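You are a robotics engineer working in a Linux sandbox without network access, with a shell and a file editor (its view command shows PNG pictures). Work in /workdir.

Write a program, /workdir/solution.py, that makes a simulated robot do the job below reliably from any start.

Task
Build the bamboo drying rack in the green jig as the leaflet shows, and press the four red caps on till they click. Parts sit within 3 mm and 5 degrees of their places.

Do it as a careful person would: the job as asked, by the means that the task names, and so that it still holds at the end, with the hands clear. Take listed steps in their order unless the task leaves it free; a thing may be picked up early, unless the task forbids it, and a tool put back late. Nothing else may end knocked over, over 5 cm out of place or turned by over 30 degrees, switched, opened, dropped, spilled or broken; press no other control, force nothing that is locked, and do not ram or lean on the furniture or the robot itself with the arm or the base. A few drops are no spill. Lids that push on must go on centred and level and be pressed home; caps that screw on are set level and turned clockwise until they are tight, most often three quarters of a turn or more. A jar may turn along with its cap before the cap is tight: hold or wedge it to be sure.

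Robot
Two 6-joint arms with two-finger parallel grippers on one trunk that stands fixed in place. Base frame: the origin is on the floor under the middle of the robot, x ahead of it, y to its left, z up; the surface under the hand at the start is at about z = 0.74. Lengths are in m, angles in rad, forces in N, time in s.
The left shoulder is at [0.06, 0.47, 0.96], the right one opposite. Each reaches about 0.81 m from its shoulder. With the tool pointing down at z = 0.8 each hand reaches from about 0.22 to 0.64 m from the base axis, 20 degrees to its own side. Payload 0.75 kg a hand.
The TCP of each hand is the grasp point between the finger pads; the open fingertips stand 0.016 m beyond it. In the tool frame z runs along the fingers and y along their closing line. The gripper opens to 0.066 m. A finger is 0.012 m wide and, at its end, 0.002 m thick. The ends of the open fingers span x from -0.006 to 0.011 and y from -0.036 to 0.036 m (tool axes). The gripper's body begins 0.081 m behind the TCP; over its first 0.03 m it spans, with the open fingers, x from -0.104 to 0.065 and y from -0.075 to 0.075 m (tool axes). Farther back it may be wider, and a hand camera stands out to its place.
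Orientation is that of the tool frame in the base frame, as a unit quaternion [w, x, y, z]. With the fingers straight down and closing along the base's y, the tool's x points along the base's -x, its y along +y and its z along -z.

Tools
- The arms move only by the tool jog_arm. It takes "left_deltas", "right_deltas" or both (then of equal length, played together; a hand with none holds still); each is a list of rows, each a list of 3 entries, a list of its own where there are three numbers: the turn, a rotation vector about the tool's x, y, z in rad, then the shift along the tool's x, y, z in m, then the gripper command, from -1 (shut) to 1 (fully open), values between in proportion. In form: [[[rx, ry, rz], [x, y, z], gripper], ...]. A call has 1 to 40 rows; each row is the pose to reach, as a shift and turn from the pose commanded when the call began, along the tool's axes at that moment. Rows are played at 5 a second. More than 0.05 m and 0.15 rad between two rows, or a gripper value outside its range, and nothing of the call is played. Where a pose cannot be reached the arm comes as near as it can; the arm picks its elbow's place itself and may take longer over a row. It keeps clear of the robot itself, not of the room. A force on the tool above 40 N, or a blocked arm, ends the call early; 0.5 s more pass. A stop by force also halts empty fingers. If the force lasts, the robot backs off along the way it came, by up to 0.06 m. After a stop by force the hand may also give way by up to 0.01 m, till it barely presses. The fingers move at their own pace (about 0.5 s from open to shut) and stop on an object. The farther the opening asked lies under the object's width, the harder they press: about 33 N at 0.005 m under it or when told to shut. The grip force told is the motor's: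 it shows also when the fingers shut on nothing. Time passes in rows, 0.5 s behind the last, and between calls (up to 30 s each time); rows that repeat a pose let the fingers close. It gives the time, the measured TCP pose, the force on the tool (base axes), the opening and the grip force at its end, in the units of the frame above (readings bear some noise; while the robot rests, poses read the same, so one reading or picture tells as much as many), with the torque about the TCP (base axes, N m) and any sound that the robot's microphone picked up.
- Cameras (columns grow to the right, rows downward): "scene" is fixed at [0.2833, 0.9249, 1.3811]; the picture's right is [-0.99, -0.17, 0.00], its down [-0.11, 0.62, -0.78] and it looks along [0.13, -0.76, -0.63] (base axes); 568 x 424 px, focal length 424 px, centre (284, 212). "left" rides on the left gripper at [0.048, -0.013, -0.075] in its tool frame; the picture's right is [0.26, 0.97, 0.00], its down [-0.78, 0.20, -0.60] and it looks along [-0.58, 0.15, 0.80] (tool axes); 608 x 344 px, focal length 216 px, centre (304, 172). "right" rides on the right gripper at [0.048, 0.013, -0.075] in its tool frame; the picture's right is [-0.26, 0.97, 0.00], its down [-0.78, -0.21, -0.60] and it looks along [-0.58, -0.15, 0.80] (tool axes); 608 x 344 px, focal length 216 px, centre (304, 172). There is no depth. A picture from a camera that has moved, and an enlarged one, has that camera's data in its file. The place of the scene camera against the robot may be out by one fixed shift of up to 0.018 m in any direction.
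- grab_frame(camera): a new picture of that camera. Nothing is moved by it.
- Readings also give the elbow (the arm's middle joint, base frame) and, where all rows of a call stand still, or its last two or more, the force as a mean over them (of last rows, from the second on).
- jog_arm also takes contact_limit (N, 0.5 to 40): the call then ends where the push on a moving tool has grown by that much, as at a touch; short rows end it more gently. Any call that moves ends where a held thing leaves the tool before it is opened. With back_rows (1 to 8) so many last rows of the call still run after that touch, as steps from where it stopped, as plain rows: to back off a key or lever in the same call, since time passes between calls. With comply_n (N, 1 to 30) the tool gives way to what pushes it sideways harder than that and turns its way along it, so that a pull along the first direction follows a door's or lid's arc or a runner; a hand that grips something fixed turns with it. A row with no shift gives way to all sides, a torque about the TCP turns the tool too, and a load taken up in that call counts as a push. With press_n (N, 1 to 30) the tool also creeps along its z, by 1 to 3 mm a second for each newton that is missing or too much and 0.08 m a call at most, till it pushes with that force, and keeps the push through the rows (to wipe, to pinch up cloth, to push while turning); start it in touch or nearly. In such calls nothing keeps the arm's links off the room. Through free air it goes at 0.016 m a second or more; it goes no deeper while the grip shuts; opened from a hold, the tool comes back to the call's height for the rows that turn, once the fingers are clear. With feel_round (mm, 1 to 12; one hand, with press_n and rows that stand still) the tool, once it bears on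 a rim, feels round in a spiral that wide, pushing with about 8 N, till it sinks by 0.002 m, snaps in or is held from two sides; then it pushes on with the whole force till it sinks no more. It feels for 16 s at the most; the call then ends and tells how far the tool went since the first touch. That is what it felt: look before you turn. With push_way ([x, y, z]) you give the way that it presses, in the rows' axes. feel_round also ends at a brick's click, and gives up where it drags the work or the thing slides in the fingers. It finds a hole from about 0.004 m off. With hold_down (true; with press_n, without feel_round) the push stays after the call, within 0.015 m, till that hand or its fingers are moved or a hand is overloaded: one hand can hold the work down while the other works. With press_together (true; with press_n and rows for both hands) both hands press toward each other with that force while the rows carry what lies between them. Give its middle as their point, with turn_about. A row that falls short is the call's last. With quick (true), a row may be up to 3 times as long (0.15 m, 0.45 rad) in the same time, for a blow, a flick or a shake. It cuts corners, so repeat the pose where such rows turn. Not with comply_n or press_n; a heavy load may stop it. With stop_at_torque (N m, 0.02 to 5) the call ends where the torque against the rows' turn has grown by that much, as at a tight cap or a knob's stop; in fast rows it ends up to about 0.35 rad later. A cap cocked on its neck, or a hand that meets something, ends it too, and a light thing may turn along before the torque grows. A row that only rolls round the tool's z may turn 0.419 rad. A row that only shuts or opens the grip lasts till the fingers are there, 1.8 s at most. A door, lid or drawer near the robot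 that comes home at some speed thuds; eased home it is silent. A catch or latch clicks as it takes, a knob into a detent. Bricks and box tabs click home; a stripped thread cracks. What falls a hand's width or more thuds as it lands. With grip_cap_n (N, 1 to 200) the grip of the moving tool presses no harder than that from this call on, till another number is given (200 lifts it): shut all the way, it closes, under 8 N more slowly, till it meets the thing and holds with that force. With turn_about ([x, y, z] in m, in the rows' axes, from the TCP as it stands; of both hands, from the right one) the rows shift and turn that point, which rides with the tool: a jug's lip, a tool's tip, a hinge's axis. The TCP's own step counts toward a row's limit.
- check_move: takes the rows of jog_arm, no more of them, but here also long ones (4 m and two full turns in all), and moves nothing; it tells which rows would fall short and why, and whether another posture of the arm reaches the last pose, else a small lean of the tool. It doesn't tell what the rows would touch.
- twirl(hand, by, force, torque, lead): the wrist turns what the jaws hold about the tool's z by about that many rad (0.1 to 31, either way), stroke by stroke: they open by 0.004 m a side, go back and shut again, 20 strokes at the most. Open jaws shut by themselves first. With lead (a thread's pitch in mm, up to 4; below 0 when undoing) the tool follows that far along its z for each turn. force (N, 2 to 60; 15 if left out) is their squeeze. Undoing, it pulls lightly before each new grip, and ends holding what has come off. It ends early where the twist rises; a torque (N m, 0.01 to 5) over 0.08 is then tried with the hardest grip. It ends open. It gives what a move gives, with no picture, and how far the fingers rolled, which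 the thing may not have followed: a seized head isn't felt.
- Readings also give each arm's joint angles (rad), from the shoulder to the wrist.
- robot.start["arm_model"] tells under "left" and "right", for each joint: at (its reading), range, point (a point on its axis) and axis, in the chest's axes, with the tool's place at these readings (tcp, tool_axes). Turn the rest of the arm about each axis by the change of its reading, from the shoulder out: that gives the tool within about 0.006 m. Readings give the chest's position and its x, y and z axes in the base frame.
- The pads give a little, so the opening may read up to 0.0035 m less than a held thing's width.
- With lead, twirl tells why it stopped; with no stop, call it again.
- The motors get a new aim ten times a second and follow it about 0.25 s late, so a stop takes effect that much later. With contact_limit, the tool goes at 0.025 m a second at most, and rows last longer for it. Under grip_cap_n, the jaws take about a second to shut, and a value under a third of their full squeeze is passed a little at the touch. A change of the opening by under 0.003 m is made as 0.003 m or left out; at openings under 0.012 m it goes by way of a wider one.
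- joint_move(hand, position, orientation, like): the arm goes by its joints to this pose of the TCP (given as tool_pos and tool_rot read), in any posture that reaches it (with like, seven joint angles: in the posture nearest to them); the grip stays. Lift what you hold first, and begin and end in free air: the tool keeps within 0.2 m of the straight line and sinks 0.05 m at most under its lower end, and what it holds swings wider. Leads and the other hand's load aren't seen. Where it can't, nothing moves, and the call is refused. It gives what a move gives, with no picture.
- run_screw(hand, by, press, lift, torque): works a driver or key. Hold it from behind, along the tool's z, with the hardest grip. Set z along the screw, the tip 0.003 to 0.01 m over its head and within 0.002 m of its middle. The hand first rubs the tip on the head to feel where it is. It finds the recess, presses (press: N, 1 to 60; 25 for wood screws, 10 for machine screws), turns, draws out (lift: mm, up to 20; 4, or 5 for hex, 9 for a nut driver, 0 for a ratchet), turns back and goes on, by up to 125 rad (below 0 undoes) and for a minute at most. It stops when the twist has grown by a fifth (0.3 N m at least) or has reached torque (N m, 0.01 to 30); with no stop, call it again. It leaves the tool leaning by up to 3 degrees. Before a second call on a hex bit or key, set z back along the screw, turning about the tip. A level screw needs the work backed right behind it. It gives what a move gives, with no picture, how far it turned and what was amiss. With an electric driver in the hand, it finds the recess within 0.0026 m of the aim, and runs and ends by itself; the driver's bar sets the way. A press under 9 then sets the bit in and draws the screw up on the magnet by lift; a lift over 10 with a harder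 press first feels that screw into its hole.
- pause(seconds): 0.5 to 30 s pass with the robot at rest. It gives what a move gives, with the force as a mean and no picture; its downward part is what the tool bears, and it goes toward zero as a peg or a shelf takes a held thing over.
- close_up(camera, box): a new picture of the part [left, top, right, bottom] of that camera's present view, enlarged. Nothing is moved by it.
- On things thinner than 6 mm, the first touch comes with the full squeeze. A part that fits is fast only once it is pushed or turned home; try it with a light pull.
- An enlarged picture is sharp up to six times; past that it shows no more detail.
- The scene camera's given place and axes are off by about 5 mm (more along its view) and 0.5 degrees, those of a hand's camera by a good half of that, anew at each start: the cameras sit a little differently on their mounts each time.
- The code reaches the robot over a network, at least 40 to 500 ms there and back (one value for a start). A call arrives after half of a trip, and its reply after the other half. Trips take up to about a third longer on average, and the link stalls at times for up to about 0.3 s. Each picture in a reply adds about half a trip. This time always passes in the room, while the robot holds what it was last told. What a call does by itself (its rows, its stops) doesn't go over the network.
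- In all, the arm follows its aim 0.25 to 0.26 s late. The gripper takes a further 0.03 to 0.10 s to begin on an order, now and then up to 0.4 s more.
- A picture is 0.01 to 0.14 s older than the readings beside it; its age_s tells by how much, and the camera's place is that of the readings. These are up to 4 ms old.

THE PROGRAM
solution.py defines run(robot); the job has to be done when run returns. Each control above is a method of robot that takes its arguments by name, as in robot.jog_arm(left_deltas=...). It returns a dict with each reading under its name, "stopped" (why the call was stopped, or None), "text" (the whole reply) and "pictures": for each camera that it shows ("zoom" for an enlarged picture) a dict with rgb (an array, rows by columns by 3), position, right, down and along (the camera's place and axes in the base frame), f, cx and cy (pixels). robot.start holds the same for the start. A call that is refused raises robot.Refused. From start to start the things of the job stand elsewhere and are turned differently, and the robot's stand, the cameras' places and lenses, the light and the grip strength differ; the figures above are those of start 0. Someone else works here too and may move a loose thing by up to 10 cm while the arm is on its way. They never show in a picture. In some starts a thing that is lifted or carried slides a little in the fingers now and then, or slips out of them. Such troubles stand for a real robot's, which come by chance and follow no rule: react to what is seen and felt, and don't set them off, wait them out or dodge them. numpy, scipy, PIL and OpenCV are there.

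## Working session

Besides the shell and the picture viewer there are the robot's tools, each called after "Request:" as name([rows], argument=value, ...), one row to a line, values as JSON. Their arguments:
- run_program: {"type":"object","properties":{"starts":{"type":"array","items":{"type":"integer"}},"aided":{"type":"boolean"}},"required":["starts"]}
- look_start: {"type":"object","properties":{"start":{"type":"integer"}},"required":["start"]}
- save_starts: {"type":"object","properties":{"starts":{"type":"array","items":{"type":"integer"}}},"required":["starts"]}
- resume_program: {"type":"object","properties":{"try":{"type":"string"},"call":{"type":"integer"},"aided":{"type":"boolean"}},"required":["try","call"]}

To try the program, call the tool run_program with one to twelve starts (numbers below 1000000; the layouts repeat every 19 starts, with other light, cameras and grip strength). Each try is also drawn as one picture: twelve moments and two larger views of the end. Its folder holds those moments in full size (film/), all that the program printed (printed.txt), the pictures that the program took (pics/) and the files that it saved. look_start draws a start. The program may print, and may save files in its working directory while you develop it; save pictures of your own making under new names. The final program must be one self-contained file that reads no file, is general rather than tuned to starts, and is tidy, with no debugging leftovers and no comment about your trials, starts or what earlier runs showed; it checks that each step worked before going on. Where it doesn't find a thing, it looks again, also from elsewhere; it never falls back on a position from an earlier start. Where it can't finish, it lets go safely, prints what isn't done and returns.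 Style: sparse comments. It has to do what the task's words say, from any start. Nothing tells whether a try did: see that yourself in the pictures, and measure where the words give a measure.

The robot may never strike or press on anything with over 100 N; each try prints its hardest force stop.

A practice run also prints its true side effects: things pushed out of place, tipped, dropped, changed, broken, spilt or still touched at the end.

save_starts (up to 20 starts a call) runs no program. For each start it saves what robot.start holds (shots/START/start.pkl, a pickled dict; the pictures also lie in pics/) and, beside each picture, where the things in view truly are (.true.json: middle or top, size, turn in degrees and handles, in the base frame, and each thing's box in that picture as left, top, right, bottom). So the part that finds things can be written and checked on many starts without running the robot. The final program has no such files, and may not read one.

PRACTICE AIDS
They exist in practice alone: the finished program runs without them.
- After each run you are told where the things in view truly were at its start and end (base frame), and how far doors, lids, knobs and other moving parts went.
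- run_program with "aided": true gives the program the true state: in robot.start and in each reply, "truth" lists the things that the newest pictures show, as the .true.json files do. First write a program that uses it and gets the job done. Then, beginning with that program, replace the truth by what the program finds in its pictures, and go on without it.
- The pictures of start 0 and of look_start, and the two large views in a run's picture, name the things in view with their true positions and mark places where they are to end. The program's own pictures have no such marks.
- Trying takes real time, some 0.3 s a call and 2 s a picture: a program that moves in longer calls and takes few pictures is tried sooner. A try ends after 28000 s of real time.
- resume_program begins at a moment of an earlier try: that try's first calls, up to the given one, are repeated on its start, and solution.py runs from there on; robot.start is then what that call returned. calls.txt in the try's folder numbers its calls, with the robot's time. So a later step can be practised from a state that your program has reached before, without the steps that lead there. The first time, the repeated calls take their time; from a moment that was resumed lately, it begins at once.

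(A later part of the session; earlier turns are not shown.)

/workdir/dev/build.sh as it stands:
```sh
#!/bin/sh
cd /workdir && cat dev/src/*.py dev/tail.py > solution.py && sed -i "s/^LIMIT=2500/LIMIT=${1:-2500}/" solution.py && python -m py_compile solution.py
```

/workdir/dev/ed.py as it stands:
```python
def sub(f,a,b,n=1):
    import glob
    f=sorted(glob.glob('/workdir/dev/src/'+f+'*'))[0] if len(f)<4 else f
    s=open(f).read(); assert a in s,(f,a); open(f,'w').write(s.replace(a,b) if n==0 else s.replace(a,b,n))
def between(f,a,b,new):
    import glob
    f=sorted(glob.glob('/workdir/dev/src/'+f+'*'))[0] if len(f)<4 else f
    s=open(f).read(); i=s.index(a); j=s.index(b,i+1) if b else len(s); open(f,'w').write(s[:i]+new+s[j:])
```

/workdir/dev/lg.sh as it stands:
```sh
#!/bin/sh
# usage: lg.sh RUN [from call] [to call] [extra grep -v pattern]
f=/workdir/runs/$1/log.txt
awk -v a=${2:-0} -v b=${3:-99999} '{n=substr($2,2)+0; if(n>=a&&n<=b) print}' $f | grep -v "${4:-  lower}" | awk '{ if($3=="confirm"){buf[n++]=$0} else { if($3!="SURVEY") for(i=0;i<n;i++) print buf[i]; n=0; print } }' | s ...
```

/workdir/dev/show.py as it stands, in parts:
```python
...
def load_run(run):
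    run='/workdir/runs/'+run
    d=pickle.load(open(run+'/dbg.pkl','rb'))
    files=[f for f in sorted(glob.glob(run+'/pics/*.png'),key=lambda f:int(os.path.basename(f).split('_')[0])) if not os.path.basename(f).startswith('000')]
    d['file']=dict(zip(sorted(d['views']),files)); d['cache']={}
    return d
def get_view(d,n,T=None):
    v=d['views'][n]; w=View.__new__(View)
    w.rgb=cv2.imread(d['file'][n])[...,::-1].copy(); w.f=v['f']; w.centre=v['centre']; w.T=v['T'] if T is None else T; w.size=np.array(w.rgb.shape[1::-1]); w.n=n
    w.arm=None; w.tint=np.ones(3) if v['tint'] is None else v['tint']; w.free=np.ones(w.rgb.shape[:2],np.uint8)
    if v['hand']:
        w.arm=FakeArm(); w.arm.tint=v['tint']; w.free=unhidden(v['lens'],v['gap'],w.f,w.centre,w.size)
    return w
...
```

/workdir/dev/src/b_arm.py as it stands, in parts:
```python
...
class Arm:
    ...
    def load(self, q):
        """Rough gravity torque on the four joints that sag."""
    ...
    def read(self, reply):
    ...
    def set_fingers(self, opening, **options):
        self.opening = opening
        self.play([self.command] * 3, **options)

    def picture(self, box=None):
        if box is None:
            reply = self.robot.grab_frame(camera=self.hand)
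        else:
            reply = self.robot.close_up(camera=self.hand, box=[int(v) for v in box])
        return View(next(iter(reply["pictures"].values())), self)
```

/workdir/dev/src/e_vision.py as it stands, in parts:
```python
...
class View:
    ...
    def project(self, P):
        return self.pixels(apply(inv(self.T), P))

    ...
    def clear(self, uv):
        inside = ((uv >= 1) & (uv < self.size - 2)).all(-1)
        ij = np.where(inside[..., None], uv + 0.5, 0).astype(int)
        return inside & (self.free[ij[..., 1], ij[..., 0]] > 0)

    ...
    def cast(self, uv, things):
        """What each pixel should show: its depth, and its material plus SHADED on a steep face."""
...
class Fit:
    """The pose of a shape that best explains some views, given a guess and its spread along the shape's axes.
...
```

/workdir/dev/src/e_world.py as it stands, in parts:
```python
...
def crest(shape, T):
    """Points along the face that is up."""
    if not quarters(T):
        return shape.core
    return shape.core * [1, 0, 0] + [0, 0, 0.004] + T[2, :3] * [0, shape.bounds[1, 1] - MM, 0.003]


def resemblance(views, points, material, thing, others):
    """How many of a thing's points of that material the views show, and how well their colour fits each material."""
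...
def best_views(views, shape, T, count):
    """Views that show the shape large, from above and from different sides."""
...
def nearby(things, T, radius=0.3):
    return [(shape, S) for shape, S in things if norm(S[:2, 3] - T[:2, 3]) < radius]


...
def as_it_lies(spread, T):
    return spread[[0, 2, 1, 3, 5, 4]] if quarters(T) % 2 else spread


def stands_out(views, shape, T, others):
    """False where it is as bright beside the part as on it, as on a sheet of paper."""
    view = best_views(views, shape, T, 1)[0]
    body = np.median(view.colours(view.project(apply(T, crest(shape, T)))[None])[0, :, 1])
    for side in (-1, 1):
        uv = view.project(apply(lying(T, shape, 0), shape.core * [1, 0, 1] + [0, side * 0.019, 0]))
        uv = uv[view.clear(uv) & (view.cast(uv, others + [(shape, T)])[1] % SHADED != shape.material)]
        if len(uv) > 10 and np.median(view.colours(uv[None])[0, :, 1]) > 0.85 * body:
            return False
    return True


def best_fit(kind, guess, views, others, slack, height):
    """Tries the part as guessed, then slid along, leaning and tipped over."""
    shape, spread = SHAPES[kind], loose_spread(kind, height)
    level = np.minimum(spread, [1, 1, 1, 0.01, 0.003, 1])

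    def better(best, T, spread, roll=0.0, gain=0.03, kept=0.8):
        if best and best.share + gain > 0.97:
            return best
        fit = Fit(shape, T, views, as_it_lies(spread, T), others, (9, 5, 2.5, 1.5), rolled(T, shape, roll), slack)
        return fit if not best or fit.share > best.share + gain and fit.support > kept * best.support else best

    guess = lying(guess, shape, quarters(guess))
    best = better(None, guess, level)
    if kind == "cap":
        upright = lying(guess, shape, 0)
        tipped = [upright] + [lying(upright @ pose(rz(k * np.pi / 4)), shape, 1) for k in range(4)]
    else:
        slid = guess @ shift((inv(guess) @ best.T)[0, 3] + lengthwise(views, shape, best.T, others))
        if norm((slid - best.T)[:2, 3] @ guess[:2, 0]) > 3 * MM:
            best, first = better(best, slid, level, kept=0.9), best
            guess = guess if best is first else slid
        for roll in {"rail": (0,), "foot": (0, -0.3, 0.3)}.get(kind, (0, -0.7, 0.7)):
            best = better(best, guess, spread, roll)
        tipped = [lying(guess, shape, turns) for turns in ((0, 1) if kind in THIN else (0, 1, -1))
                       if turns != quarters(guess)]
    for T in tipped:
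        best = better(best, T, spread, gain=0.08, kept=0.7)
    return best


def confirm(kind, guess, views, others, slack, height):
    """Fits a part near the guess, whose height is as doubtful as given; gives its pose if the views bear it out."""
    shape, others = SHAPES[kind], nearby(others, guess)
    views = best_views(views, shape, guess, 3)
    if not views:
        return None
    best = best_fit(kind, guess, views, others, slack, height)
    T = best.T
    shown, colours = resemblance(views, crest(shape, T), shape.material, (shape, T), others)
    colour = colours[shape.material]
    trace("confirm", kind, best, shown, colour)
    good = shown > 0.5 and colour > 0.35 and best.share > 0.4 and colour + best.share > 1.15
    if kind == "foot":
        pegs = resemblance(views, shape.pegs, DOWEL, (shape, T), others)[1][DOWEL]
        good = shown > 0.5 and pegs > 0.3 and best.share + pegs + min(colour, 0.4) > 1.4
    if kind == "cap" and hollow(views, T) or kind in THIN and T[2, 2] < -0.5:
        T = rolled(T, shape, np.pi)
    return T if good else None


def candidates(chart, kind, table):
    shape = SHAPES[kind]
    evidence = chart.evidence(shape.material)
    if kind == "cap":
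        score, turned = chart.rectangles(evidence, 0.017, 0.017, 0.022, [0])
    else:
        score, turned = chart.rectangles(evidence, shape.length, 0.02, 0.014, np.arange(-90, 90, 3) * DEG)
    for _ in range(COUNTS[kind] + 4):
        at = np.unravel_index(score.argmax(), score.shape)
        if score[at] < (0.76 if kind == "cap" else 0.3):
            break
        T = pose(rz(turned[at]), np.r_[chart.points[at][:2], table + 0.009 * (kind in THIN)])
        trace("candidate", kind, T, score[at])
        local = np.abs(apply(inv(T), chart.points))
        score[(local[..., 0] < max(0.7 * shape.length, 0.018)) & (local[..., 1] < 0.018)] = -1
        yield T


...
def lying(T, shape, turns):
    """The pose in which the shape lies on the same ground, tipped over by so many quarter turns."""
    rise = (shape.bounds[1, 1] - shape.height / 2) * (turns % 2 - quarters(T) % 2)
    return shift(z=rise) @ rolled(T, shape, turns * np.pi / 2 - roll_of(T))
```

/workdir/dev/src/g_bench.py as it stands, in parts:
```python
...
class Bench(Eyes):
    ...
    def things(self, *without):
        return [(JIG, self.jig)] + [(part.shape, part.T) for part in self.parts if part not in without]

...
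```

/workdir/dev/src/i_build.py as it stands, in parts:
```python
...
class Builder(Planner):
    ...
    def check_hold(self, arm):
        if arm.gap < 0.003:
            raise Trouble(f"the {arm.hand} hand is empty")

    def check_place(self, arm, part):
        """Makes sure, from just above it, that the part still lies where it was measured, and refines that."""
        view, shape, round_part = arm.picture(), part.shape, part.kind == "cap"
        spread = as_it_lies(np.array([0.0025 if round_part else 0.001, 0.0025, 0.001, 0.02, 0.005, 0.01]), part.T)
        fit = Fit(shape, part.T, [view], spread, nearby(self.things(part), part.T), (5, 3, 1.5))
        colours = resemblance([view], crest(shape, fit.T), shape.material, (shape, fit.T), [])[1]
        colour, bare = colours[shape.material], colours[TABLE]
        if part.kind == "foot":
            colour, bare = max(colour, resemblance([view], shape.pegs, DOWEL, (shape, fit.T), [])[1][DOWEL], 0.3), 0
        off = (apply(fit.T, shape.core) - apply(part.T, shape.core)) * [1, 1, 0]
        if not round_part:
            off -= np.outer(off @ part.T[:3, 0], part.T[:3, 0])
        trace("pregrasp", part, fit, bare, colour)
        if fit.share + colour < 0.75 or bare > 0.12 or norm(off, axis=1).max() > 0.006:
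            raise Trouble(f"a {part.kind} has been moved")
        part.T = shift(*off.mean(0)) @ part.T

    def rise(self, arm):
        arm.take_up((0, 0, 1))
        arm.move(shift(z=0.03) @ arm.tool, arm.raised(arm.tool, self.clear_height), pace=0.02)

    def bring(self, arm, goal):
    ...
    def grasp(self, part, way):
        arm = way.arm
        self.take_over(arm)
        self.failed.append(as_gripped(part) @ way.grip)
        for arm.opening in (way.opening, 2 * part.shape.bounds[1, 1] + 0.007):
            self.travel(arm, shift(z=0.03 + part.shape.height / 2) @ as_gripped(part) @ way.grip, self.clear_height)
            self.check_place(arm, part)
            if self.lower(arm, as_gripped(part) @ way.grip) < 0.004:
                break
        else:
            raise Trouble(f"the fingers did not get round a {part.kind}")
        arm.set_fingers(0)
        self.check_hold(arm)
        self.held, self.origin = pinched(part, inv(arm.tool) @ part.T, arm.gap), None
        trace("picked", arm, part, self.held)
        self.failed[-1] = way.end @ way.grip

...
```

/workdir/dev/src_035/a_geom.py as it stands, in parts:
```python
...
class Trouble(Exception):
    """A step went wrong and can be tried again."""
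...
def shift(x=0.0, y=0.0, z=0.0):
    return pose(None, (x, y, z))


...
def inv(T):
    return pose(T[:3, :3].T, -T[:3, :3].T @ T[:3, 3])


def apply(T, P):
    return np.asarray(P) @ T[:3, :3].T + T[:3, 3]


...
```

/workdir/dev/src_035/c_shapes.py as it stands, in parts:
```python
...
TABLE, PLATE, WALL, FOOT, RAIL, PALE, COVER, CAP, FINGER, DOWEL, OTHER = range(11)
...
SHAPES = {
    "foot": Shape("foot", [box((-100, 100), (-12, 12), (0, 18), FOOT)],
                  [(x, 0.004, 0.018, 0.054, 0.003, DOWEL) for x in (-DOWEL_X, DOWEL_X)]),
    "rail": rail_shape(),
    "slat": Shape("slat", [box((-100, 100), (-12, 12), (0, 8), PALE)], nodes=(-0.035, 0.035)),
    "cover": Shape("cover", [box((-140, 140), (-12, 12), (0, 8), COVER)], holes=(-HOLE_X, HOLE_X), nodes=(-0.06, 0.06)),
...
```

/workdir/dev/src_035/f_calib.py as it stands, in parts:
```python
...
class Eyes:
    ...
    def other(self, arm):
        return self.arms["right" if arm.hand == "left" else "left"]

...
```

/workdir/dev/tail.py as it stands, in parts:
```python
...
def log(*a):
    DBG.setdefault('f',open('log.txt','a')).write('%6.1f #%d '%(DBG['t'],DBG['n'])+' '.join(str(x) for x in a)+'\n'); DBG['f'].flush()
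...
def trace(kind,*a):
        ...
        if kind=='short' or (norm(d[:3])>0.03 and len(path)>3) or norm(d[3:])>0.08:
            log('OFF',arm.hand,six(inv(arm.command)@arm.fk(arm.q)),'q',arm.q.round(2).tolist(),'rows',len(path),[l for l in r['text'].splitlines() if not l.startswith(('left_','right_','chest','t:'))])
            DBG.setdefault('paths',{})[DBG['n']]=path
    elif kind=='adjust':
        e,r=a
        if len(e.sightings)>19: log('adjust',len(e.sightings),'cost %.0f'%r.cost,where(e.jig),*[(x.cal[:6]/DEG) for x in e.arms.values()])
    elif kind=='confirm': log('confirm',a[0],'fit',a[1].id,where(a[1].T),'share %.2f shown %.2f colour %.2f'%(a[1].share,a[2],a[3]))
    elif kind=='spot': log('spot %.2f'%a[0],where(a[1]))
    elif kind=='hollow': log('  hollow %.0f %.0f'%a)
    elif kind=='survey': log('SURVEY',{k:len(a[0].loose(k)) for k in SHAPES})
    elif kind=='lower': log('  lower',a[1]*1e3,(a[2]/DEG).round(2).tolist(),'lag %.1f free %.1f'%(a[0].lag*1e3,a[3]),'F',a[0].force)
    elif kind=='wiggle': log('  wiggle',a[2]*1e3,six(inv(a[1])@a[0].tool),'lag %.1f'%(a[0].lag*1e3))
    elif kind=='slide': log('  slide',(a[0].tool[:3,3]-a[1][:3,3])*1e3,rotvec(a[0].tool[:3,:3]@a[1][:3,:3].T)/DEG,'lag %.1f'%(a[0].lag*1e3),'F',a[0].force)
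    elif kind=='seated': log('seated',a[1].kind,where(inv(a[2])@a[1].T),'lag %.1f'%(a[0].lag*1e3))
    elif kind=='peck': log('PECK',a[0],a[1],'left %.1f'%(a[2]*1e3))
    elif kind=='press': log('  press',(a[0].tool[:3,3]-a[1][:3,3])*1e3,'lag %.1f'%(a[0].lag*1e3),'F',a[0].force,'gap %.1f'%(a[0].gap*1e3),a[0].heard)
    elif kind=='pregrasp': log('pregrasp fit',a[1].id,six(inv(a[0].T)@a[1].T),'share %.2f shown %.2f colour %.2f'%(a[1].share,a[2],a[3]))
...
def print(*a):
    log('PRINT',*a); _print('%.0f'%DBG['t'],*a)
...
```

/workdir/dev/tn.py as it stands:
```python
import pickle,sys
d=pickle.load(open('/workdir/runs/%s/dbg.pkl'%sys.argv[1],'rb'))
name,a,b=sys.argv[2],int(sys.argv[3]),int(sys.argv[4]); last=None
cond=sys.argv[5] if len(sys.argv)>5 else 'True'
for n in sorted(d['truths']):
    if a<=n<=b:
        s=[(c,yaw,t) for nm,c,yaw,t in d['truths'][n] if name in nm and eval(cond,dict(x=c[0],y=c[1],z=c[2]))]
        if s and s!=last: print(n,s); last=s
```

```bash
cd /workdir; dev/lg.sh 040_start31 246 331 | grep -E "seated|PECK|anchor" | cut -c1-150; python - <<'E'
import pickle,numpy as np
d=pickle.load(open('/workdir/runs/040_start31/dbg.pkl','rb'))
for i,f in enumerate(d['fits']):
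    if f['views'][0][0] in (328,330): print(i,f['pieces'][0][0],(f['T'][:3,3]*1e3).round(1),round(f['share'],2),[len(m) for m in f['matches']])
E
python dev/tn.py 040_start31 "notched rail" 300 340 | head -5
```

```text
#266 anchor [-0.1 0.7 -0.1] mm [0. 0. -0.] deg
#274 PECK rail stirred left -3.8
#275 PECK rail high end left 1.6
#281 anchor [0.1 0.5 -0.1] mm [0. 0. -0.] deg
#289 PECK rail stirred left -3.3
#290 PECK rail stirred left -6.2
#291 PECK rail high end left 4.0
#300 anchor [-0.1 0.3 -0.1] mm [0. 0. 0.] deg
#311 PECK rail stirred left -0.4
#312 PECK rail stirred left -2.9
#313 PECK rail stirred left -8.0
#314 PECK rail high end left -7.0
#322 PECK rail in left 5.0
#323 seated rail [2.9 1. 4.9] yaw -0.1 roll 0.3 pitch 0.6 lag -0.1
207 jig [406.2 113.2 750.5] 0.73 [663]
208 jig [406.4 113.7 750.7] 0.6 [218]
209 rail [332.5 109.  767.9] 0.22 [125, 93]
210 rail [330.7  77.1 767.1] 0.19 [129, 71]
211 rail [333.1 107.3 766.3] 0.23 [138, 98]
212 rail [338.  110.3 780.6] 0.25 [55, 105]
213 rail [323.4 110.4 781.7] 0.23 [81, 60]
214 rail [334.  108.4 771.1] 0.21 [131, 88]
215 rail [333.1  81.5 772.7] 0.19 [123, 94]
216 rail [334.  106.5 770. ] 0.34 [161, 174]
217 rail [339.4 110.2 782.8] 0.26 [70, 126]
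218 rail [326.1 110.2 785.2] 0.26 [101, 94]
300 [([0.34, 0.027, 0.832], -90.0, 1), ([0.484, 0.116, 0.778], -90.0, 0)]
301 [([0.34, 0.027, 0.827], -90.0, 1), ([0.484, 0.116, 0.778], -90.0, 0)]
302 [([0.338, 0.027, 0.823], -89.0, 1), ([0.484, 0.116, 0.778], -90.0, 0)]
303 [([0.336, 0.027, 0.816], -89.0, 1), ([0.484, 0.116, 0.778], -90.0, 0)]
304 [([0.336, 0.027, 0.815], -90.0, 1), ([0.484, 0.116, 0.778], -90.0, 0)]
```

```bash
cd /workdir; python dev/tn.py 040_start31 "notched rail" 240 335 | awk 'NR%4==1' | cut -c1-60; dev/lg.sh 040_start31 246 268 | grep -v lower | cut -c1-150
```

```text
240 [([0.417, 0.329, 0.748], 0.0, 0), ([0.484, 0.116, 0.778]
261 [([0.512, 0.331, 0.748], 1.0, 0), ([0.484, 0.116, 0.778]
267 [([0.337, 0.023, 0.826], -90.0, 1), ([0.484, 0.116, 0.77
271 [([0.337, 0.025, 0.817], -90.0, 0), ([0.484, 0.116, 0.77
276 [([0.334, 0.027, 0.812], -91.0, 4), ([0.484, 0.116, 0.77
280 [([0.338, 0.026, 0.835], -90.0, 1), ([0.484, 0.116, 0.77
284 [([0.336, 0.025, 0.82], -90.0, 1), ([0.484, 0.116, 0.778
288 [([0.335, 0.025, 0.813], -90.0, 1), ([0.484, 0.116, 0.77
294 [([0.334, 0.026, 0.812], -91.0, 5), ([0.484, 0.116, 0.77
298 [([0.339, 0.026, 0.822], -90.0, 2), ([0.484, 0.116, 0.77
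303 [([0.336, 0.027, 0.816], -89.0, 1), ([0.484, 0.116, 0.77
308 [([0.336, 0.026, 0.813], -90.0, 2), ([0.484, 0.116, 0.77
313 [([0.336, 0.034, 0.81], -89.0, 6), ([0.484, 0.116, 0.778
318 [([0.337, 0.03, 0.805], -90.0, 15), ([0.484, 0.115, 0.77
323 [([0.336, 0.028, 0.803], -91.0, 18), ([0.484, 0.114, 0.7
#246 confirm rail fit 163 [415.6 327.2 738. ] yaw -0.4 roll 0.0 pitch -0.1 share 0.86 shown 1.00 colour 0.84
#246 WAY direct rail [415.6 327.2 738. ] yaw -0.4 roll 0.0 pitch -0.1 left cost 0.0 lean 0 at [21. 0. 19.] open 0.044 -> [331.2 113.6 768.2] yaw -90.4
#248 pregrasp fit 168 [-0.1 -0.4 0. ] mm [0.2 -0.1 0. ] deg share 0.98 shown 0.00 colour 0.95
#260 picked rail gap 23.2
#264 in_hand fit 169 [0.9 -0.6 0. ] mm [0. -0.9 -0. ] deg share 0.63 n 80
#264 try 1 fit 170 [0.9 -0.6 0. ] mm [-0.1 -0.9 0. ] deg share 0.61 n 77
#264 try 10 fit 171 [0.8 -0.7 0.1] mm [-0.2 -0.9 0. ] deg share 0.63 n 79
#264 try 10 fit 172 [-1.5 -0.9 1.4] mm [-0. -2. -0.1] deg share 0.65 n 79
#264 try 10 fit 173 [5.7 -0.8 0.2] mm [-0.6 -0. 0.4] deg share 0.65 n 92
#266 in_hand fit 174 [0.9 -0.7 0.5] mm [-0.2 -0.7 -0.1] deg share 0.56 n 70
#266 try 1 fit 175 [3.4 -0.9 2.2] mm [-0.2 0.3 0.2] deg share 0.63 n 87
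#266 LOOSE 1 fit 175 [3.4 -0.9 2.2] mm [-0.2 0.3 0.2] deg share 0.63 n 87
#266 try 10 fit 176 [5.1 -0.8 1. ] mm [-0.2 0.1 0.3] deg share 0.66 n 91
#266 try 10 fit 177 [-3.7 -0.5 0.8] mm [0.6 -1.3 -0. ] deg share 0.41 n 49
#266 try 10 fit 178 [7.3 -0.9 0.7] mm [-0.7 0.5 0.4] deg share 0.62 n 88
#266 anchor [-0.1 0.7 -0.1] mm [0. 0. -0.] deg
```

```bash
cd /workdir; python dev/tn.py 040_start31 "notched rail" 240 265 | cut -c1-60; sed -n 244,262p runs/040_start31/calls.txt | cut -c1-100; python dev/show.py 040_start31 168 '#248' 169 '#264'
```

```text
240 [([0.417, 0.329, 0.748], 0.0, 0), ([0.484, 0.116, 0.778]
249 [([0.479, 0.331, 0.748], 0.0, 0), ([0.484, 0.116, 0.778]
250 [([0.512, 0.332, 0.748], 0.0, 0), ([0.484, 0.116, 0.778]
260 [([0.511, 0.331, 0.748], 0.0, 0), ([0.484, 0.116, 0.778]
261 [([0.512, 0.331, 0.748], 1.0, 0), ([0.484, 0.116, 0.778]
262 [([0.505, 0.33, 0.842], 0.0, 1), ([0.484, 0.116, 0.778],
263 [([0.335, 0.023, 0.863], -89.0, 1), ([0.484, 0.116, 0.77
265 [([0.338, 0.019, 0.835], -90.0, 1), ([0.484, 0.116, 0.77
244 396.7 s close_up
245 401.2 s jog_arm
246 401.4 s close_up
247 406.4 s jog_arm
248 406.7 s grab_frame
249 407.7 s jog_arm
250 408.6 s jog_arm
251 409.6 s jog_arm
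252 410.5 s jog_arm
253 411.4 s jog_arm
254 412.3 s jog_arm
255 413.2 s jog_arm
256 414.1 s jog_arm
257 415.1 s jog_arm
258 416.0 s jog_arm
259 416.9 s jog_arm
260 418.4 s jog_arm
261 419.8 s jog_arm
262 421.9 s jog_arm
```

View /workdir/pics/a.png

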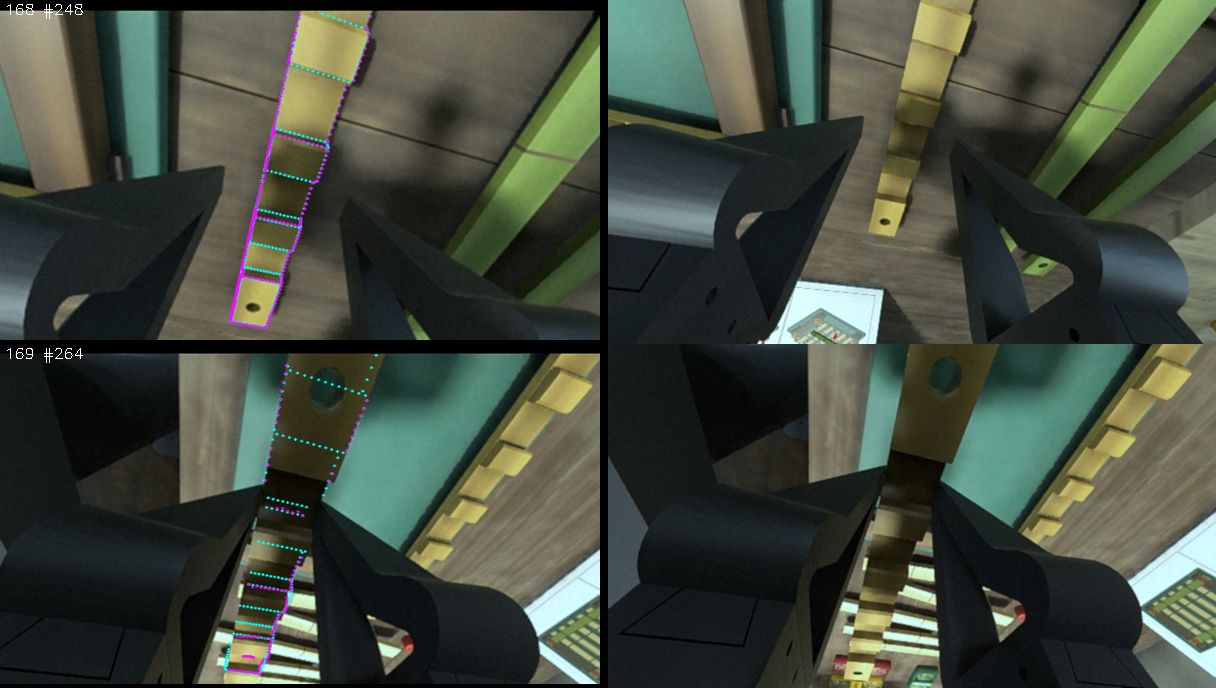

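```bash
cd /workdir; cat > dev/t_slid.py <<'E'
import sys,re,time
args=sys.argv[1:]; sys.argv=['x']
exec(open('/workdir/dev/show.py').read().split("if __name__")[0])
rng=np.random.default_rng(0)
def test(sh,T,v):
    spread=np.array([0.001,0.0025,0.001,0.02,0.005,0.01])
    fit=Fit(sh,T,[v],spread,[],(5,3,1.5))
    if fit.share>0.92: return fit,None
    spread[0]=.005
    slid=[Fit(sh,T@shift(s*x),[v],spread,[],(5,2,1.5)) for x in np.arange(.016,.105,.008) for s in (-1,1)]
    slid=[f for f in slid if f.support>0.9*fit.support and abs((inv(T)@f.T)[0,3])>.01]
    return fit,max(slid,key=lambda f:f.share,default=None)
def s(r,T): return '%.2f/%d'%(r[0].share,r[0].support)+(' -' if r[1] is None else ' > %.2f/%d @%.0f'%(r[1].share,r[1].support,(inv(T)@r[1].T)[0,3]*1e3))
for name in args:
    run='/workdir/runs/'+name; d=load_run(name); armed=False
    for l in open(run+'/log.txt'):
        if ' picked ' in l: armed=True
        m=re.search(r'#(\d+) in_hand fit (\d+)',l)
        if not m or not armed: continue
        armed=False
        f=d['fits'][int(m[2])]; kind=f['pieces'][0][0]; sh=SHAPES[kind]
        if kind=='cap': continue
        n,T,_,_=f['views'][0]; v=get_view(d,n,T); t0=time.time()
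        x=rng.uniform(.03,.1)*rng.choice([-1,1]); T2=f['T']@shift(x)
        a=test(sh,f['T'],v); b=test(sh,T2,v)
        fl=lambda r:r[1] is not None and r[1].share>r[0].share+.1
        print(name[4:],kind,n,s(a,f['T']),'ALARM'*fl(a),'| %.0f:'%(x*1e3),s(b,T2),'MISS'*(not fl(b)),'%.0fs'%(time.time()-t0),flush=True)
E
(python dev/t_slid.py 040_start31 > /tmp/a.txt &  python dev/t_slid.py 040_start32 > /tmp/b.txt; wait); cat /tmp/a.txt /tmp/b.txt | cut -c6-
```

```text
Traceback (most recent call last):
  File "/workdir/dev/t_slid.py", line 27, in <module>
    print(name[4:],kind,n,s(a,f['T']),'ALARM'*fl(a),'| %.0f:'%(x*1e3),s(b,T2),'MISS'*(not fl(b)),'%.0fs'%(time.time()-t0),flush=True)
                                      ~~~~~~~^~~~~~
TypeError: can't multiply sequence by non-int of type 'numpy.bool'
Traceback (most recent call last):
  File "/workdir/dev/t_slid.py", line 27, in <module>
    print(name[4:],kind,n,s(a,f['T']),'ALARM'*fl(a),'| %.0f:'%(x*1e3),s(b,T2),'MISS'*(not fl(b)),'%.0fs'%(time.time()-t0),flush=True)
                                      ~~~~~~~^~~~~~
TypeError: can't multiply sequence by non-int of type 'numpy.bool'
```

```bash
cd /workdir; sed -i 's/fl=lambda r:r\[1\] is not None and r\[1\].share>r\[0\].share+.1/fl=lambda r:bool(r[1] is not None and r[1].share>r[0].share+.1)/' dev/t_slid.py; export OMP_NUM_THREADS=1; (python dev/t_slid.py 040_start31 > /tmp/a.txt &  python dev/t_slid.py 040_start32 > /tmp/b.txt; wait); cat /tmp/a.txt /tmp/b.txt | cut -c6-
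```

```text
31 foot 98 0.89/86 > 0.69/83 @-16  | 75: 0.46/32 > 0.93/89 @-72  2s
31 foot 140 0.81/112 -  | -33: 0.49/46 > 0.80/112 @33  2s
31 rail 185 0.74/118 -  | -31: 0.42/63 > 0.81/81 @-53  2s
31 rail 264 0.62/80 > 0.60/100 @42  | 94: 0.55/120 - MISS 2s
31 rail 619 0.53/78 > 0.67/103 @-46 ALARM | 72: 0.32/65 > 0.58/85 @-107  2s
31 slat 670 0.75/75 -  | 68: 0.50/53 > 0.76/76 @-68  1s
31 slat 705 0.82/83 -  | -95: 0.81/30 > 0.84/31 @-14 MISS 1s
31 slat 758 0.78/79 -  | 30: 0.53/58 > 0.77/66 @-30  1s
31 slat 793 0.78/69 -  | 90: 0.28/25 > 0.78/69 @-90  1s
31 slat 836 0.82/89 -  | -81: 0.64/46 > 1.00/53 @-54  1s
31 slat 873 0.79/81 -  | -42: 0.52/33 > 0.78/80 @42  1s
31 slat 922 0.80/82 > 0.55/75 @15  | 68: 0.54/55 > 0.79/83 @-67  1s
31 slat 999 0.76/67 -  | -51: 0.64/37 > 0.76/67 @51  1s
31 slat 1051 0.61/54 > 0.47/54 @70  | -32: 0.45/30 > 0.61/54 @32  1s
31 slat 1087 0.72/63 -  | -39: 0.54/35 > 0.74/64 @39  1s
31 cover 1144 0.94/103 -  | 75: 0.63/90 > 0.95/104 @-75  1s
31 cover 1190 0.90/99 -  | 73: 0.48/73 > 0.89/98 @-73  1s
32 foot 106 0.72/81 > 0.66/91 @-16  | 75: 0.48/37 > 0.77/72 @-57  2s
32 foot 143 0.81/57 > 0.85/62 @11  | -33: 0.58/38 > 0.89/63 @37  2s
32 foot 186 0.97/138 -  | -31: 0.86/102 > 0.96/137 @32  1s
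32 foot 222 0.95/69 -  | 94: 0.67/29 > 0.97/71 @-98  1s
32 foot 265 0.95/70 -  | 72: 0.52/33 > 0.97/72 @-73  1s
32 rail 309 0.92/108 -  | 68: 0.43/50 > 0.78/93 @-72  1s
32 rail 359 0.90/90 -  | -95: 0.39/28 > 0.92/93 @95  1s
32 slat 413 0.93/69 -  | 30: 0.74/55 > 0.95/70 @-30  0s
32 slat 464 0.76/68 -  | 90: 0.76/32 > 0.81/57 @-106 MISS 1s
32 slat 510 0.95/84 -  | -81: 0.58/29 > 0.95/84 @81  0s
32 slat 546 0.95/69 -  | -42: 0.71/39 > 0.92/67 @42  1s
32 slat 593 0.96/86 -  | 68: 0.58/65 > 0.98/89 @-68  1s
32 slat 628 0.80/61 -  | -51: 0.44/24 > 0.80/61 @51  1s
32 slat 687 0.92/88 -  | -32: 0.65/71 > 0.92/88 @32  1s
32 cover 778 0.96/68 -  | -39: 0.86/59 > 0.96/68 @39  1s
32 cover 826 0.96/82 -  | 75: 0.62/66 > 0.96/82 @-75  1s
```

```bash
cd /workdir; for r in runs/02[6-9]* runs/03* runs/04*; do [ -f $r/log.txt ] && grep " confirm " $r/log.txt | awk -v r=${r#runs/} '$(NF-4)>0.7 && $(NF-2)>0.5 && $NF<0.4 && $4!="foot" {print r,$2,$4,$7,$8,$9,"roll",$(NF-8),$(NF-4),$NF}'; done | grep -v 040_start25 | head -30
```

```text
026_start0 #1968 cap [286.8 40.1 794.3] roll 0.0 0.99 0.30
026_start0 #1968 cap [286.8 40.1 794.3] roll 0.0 0.99 0.30
026_start0 #1998 cap [286.4 40.2 794.4] roll -0.0 0.98 0.29
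026_start0 #1998 cap [286.4 40.2 794.4] roll -0.0 0.98 0.29
026_start0 #2025 cap [286.3 40.1 794.3] roll -0.0 0.96 0.39
026_start4 #1090 cap [335.1 187.4 793.9] roll 0.0 0.92 0.29
026_start4 #1090 cap [335.1 187.4 794.1] roll 0.0 0.94 0.29
026_start4 #1118 cap [335.6 187.2 794.2] roll -0.0 0.94 0.27
026_start4 #1118 cap [335.7 187.2 794.2] roll -0.0 0.94 0.27
026_start4 #1146 cap [336.2 187.2 794.1] roll -0.0 0.95 0.31
026_start4 #1146 cap [336.2 187.2 794.2] roll -0.0 0.95 0.31
026_start4 #1175 cap [336.5 187.2 794.1] roll -0.0 0.93 0.26
026_start4 #1175 cap [336.5 187.2 794.1] roll -0.0 0.92 0.26
027_start6 #539 slat [ 439.2 -286.9 roll 51.5 0.93 0.36
028_start34 #633 slat [ 376.8 -132.1 roll -0.2 0.88 0.38
028_start34 #702 slat [ 377. -131.7 roll -0.2 0.88 0.38
033_start33 #703 slat [ 367.8 -337.3 roll 37.0 0.93 0.39
```

```bash
cd /workdir; dev/lg.sh 040_start31 79 79 | grep "confirm slat" | cut -c1-150;  dev/lg.sh 040_start31 364 364 | grep "confirm slat" | cut -c1-150;  dev/lg.sh 040_start31 402 402 | grep "confirm slat" | cut -c1-150; grep -h "SURVEY" runs/0[34]*/log.txt | awk '{sub("#","",$2)} $2<100 {print $5,$7,$9,$11,$13}' | sort | uniq -c
```

```text
#79 confirm slat fit 67 [406. -255.1 747.1] yaw -1.9 roll -0.1 pitch -0.1 share 1.00 shown 1.00 colour 0.95
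#79 confirm slat fit 68 [395.8 -194.9 747.3] yaw -8.0 roll -0.0 pitch -0.0 share 0.92 shown 1.00 colour 0.92
#79 confirm slat fit 72 [421.9 -301. 746.6] yaw -1.8 roll 0.2 pitch -0.0 share 1.00 shown 1.00 colour 0.83
#79 confirm slat fit 73 [414.9 -75.2 750.3] yaw 0.4 roll -0.3 pitch 0.0 share 1.00 shown 1.00 colour 0.87
#79 confirm slat fit 76 [461.6 -135.4 747.6] yaw -3.5 roll 1.3 pitch 6.2 share 0.96 shown 1.00 colour 0.85
#364 confirm slat fit 247 [406. -255. 747.4] yaw -2.0 roll -0.1 pitch -0.2 share 0.99 shown 1.00 colour 0.93
#364 confirm slat fit 248 [395.8 -195. 747.3] yaw -8.0 roll -0.0 pitch -0.1 share 0.93 shown 1.00 colour 0.93
#364 confirm slat fit 252 [421.9 -301.1 746.8] yaw -1.7 roll 0.2 pitch -0.1 share 0.99 shown 1.00 colour 0.81
#364 confirm slat fit 253 [461.8 -135.5 747.5] yaw -3.5 roll 0.1 pitch 6.2 share 0.96 shown 1.00 colour 0.84
#364 confirm slat fit 256 [413.8 -77.3 757.6] yaw 0.3 roll -16.0 pitch -3.4 share 0.76 shown 0.90 colour 0.82
#402 confirm slat fit 288 [406. -255.1 747.4] yaw -2.0 roll -0.2 pitch -0.3 share 1.00 shown 1.00 colour 0.95
#402 confirm slat fit 289 [395.9 -194.9 747.1] yaw -8.0 roll -0.0 pitch -0.1 share 0.92 shown 1.00 colour 0.94
#402 confirm slat fit 293 [421.8 -301. 746.9] yaw -1.7 roll 0.1 pitch -0.1 share 1.00 shown 1.00 colour 0.80
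#402 confirm slat fit 294 [461.5 -135.5 747.8] yaw -3.5 roll 0.2 pitch 6.2 share 0.96 shown 1.00 colour 0.83
#402 confirm slat fit 297 [414.2 -76.2 755.4] yaw 0.5 roll -0.6 pitch -1.9 share 0.90 shown 1.00 colour 0.74
```

```bash
cd /workdir; python dev/show.py 040_start31 73
```

```text
(no output)
```

View /workdir/pics/a.png

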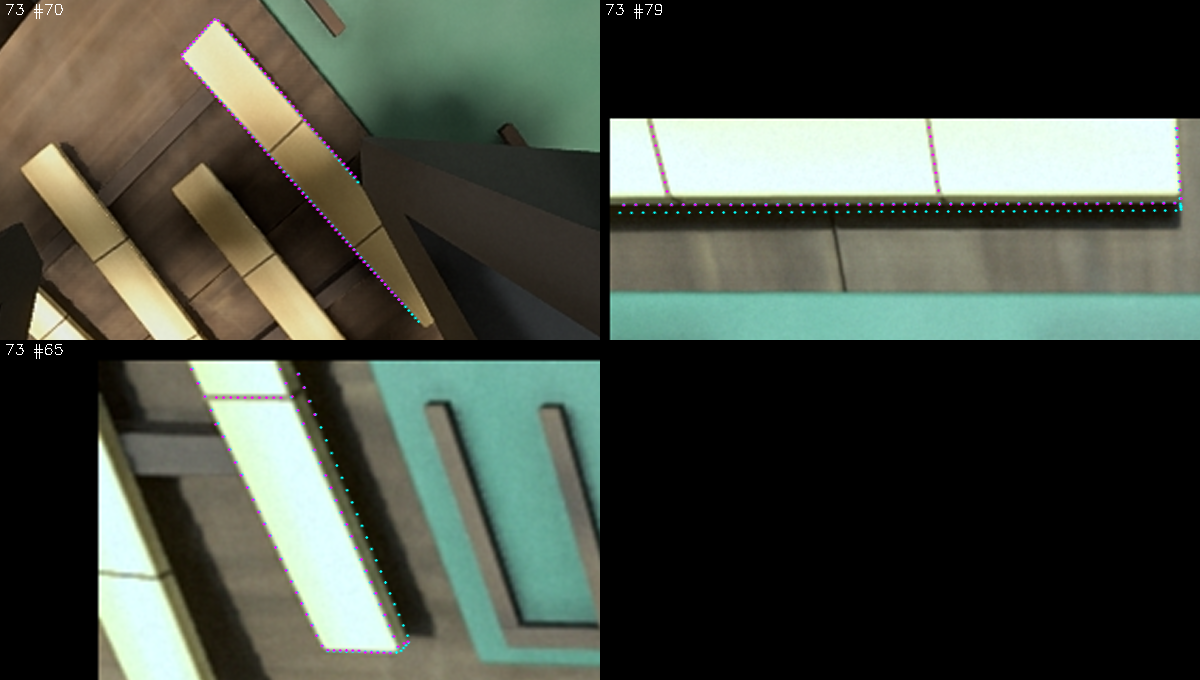

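```bash
cd /workdir; python - <<'E'
exec(open('dev/ed.py').read())
f='/workdir/dev/src/e_world.py'
between(f,'def stands_out','def best_fit','''def stands_out(views, shape, T, others):
    """False where it is as bright beside the part as on it, as on a sheet of paper."""
    for side in (-1, 1):
        ratios = []
        for view in best_views(views, shape, T, 3):
            on = view.project(apply(T, crest(shape, T)))
            beside = view.project(apply(lying(T, shape, 0), shape.core * [1, 0, 1] + [0, side * 0.019, 0]))
            use = view.clear(on) & view.clear(beside) & (view.cast(beside, others + [(shape, T)])[1] == TABLE)
            light = view.colours(np.array([on, beside]))[:, use, 1] + 1
            ratios += list(light[1] / light[0])
        if len(ratios) > 10 and np.median(ratios) > 0.85:
            return False
    return True


''')
sub(f,'good = shown > 0.5 and colour > 0.35 and best.share > 0.4 and colour + best.share > 1.15','good = shown > 0.5 and best.share > 0.4 and (colour + best.share > 1.15 or best.share > 0.8 and colour > 0.12)')
between('i_','    def check_place','    def rise','''    def check_place(self, arm, part):
        """Makes sure, from close by, that the part still lies where it was measured, and refines that."""
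        view, shape, round_part = arm.picture(), part.shape, part.kind == "cap"
        others = nearby(self.things(part), part.T)
        spread = as_it_lies(np.array([0.0025 if round_part else 0.001, 0.0025, 0.001, 0.02, 0.005, 0.01]), part.T)
        fit = Fit(shape, part.T, [view], spread, others, (5, 3, 1.5))
        colours = resemblance([view], crest(shape, fit.T), shape.material, (shape, fit.T), [])[1]
        colour, bare = colours[shape.material], colours[TABLE]
        if part.kind == "foot":
            colour, bare = max(colour, resemblance([view], shape.pegs, DOWEL, (shape, fit.T), [])[1][DOWEL], 0.3), 0
        off = (apply(fit.T, shape.core) - apply(part.T, shape.core)) * [1, 1, 0]
        gone = fit.share + colour < 0.75 or bare > 0.12
        trace("pregrasp", part, fit, bare, colour)
        if not round_part:
            off -= np.outer(off @ part.T[:3, 0], part.T[:3, 0])
            gone = gone or has_slid(view, shape, fit, others)
        if gone or norm(off, axis=1).max() > 0.006:
            raise Trouble(f"a {part.kind} has been moved")
        part.T = shift(*off.mean(0)) @ part.T

''')
sub(f,'def candidates(','''def has_slid(view, shape, fit, others):
    """Whether the shape suits the view much better somewhere else along its own length."""
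    if fit.share > 0.88:
        return False
    spread = as_it_lies(np.array([0.005, 0.0025, 0.001, 0.02, 0.005, 0.01]), fit.T)
    slid = (Fit(shape, fit.T @ shift(sign * x), [view], spread, others, (5, 2, 1.5))
            for x in np.arange(0.02, 0.105, 0.008) for sign in (-1, 1))
    slid = list(slid); trace("slid", fit, slid)
    return any(other.share > fit.share + 0.12 and other.support > fit.support for other in slid)


def candidates(''')
sub('i_','''        arm.set_fingers(0)
        self.check_hold(arm)
        self.held, self.origin''','''        self.check_place(arm, part)
        arm.set_fingers(0)
        self.check_hold(arm)
        self.held, self.origin''')
s=open('dev/tail.py').read()
s=s.replace("    elif kind=='hollow'","    elif kind=='slid':\n        b=max([f for f in a[1] if f.support>a[0].support],key=lambda f:f.share,default=None)\n        if b: log('slid %.2f/%d > %.2f/%d @%.0f fit %d'%(a[0].share,a[0].support,b.share,b.support,(inv(a[0].T)@b.T)[0,3]*1e3,b.id))\n    elif kind=='hollow'"); open('dev/tail.py','w').write(s)
E
dev/build.sh; sed -n '/def grasp/,/def pick/p' dev/src/i_build.py
```

```text
    def grasp(self, part, way):
        arm = way.arm
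        self.take_over(arm)
        self.failed.append(as_gripped(part) @ way.grip)
        for arm.opening in (way.opening, 2 * part.shape.bounds[1, 1] + 0.007):
            self.travel(arm, shift(z=0.03 + part.shape.height / 2) @ as_gripped(part) @ way.grip, self.clear_height)
            self.check_place(arm, part)
            if self.lower(arm, as_gripped(part) @ way.grip) < 0.004:
                break
        else:
            raise Trouble(f"the fingers did not get round a {part.kind}")
        self.check_place(arm, part)
        arm.set_fingers(0)
        self.check_hold(arm)
        self.held, self.origin = pinched(part, inv(arm.tool) @ part.T, arm.gap), None
        trace("picked", arm, part, self.held)
        self.failed[-1] = way.end @ way.grip

    def pick(self, part, way):
```

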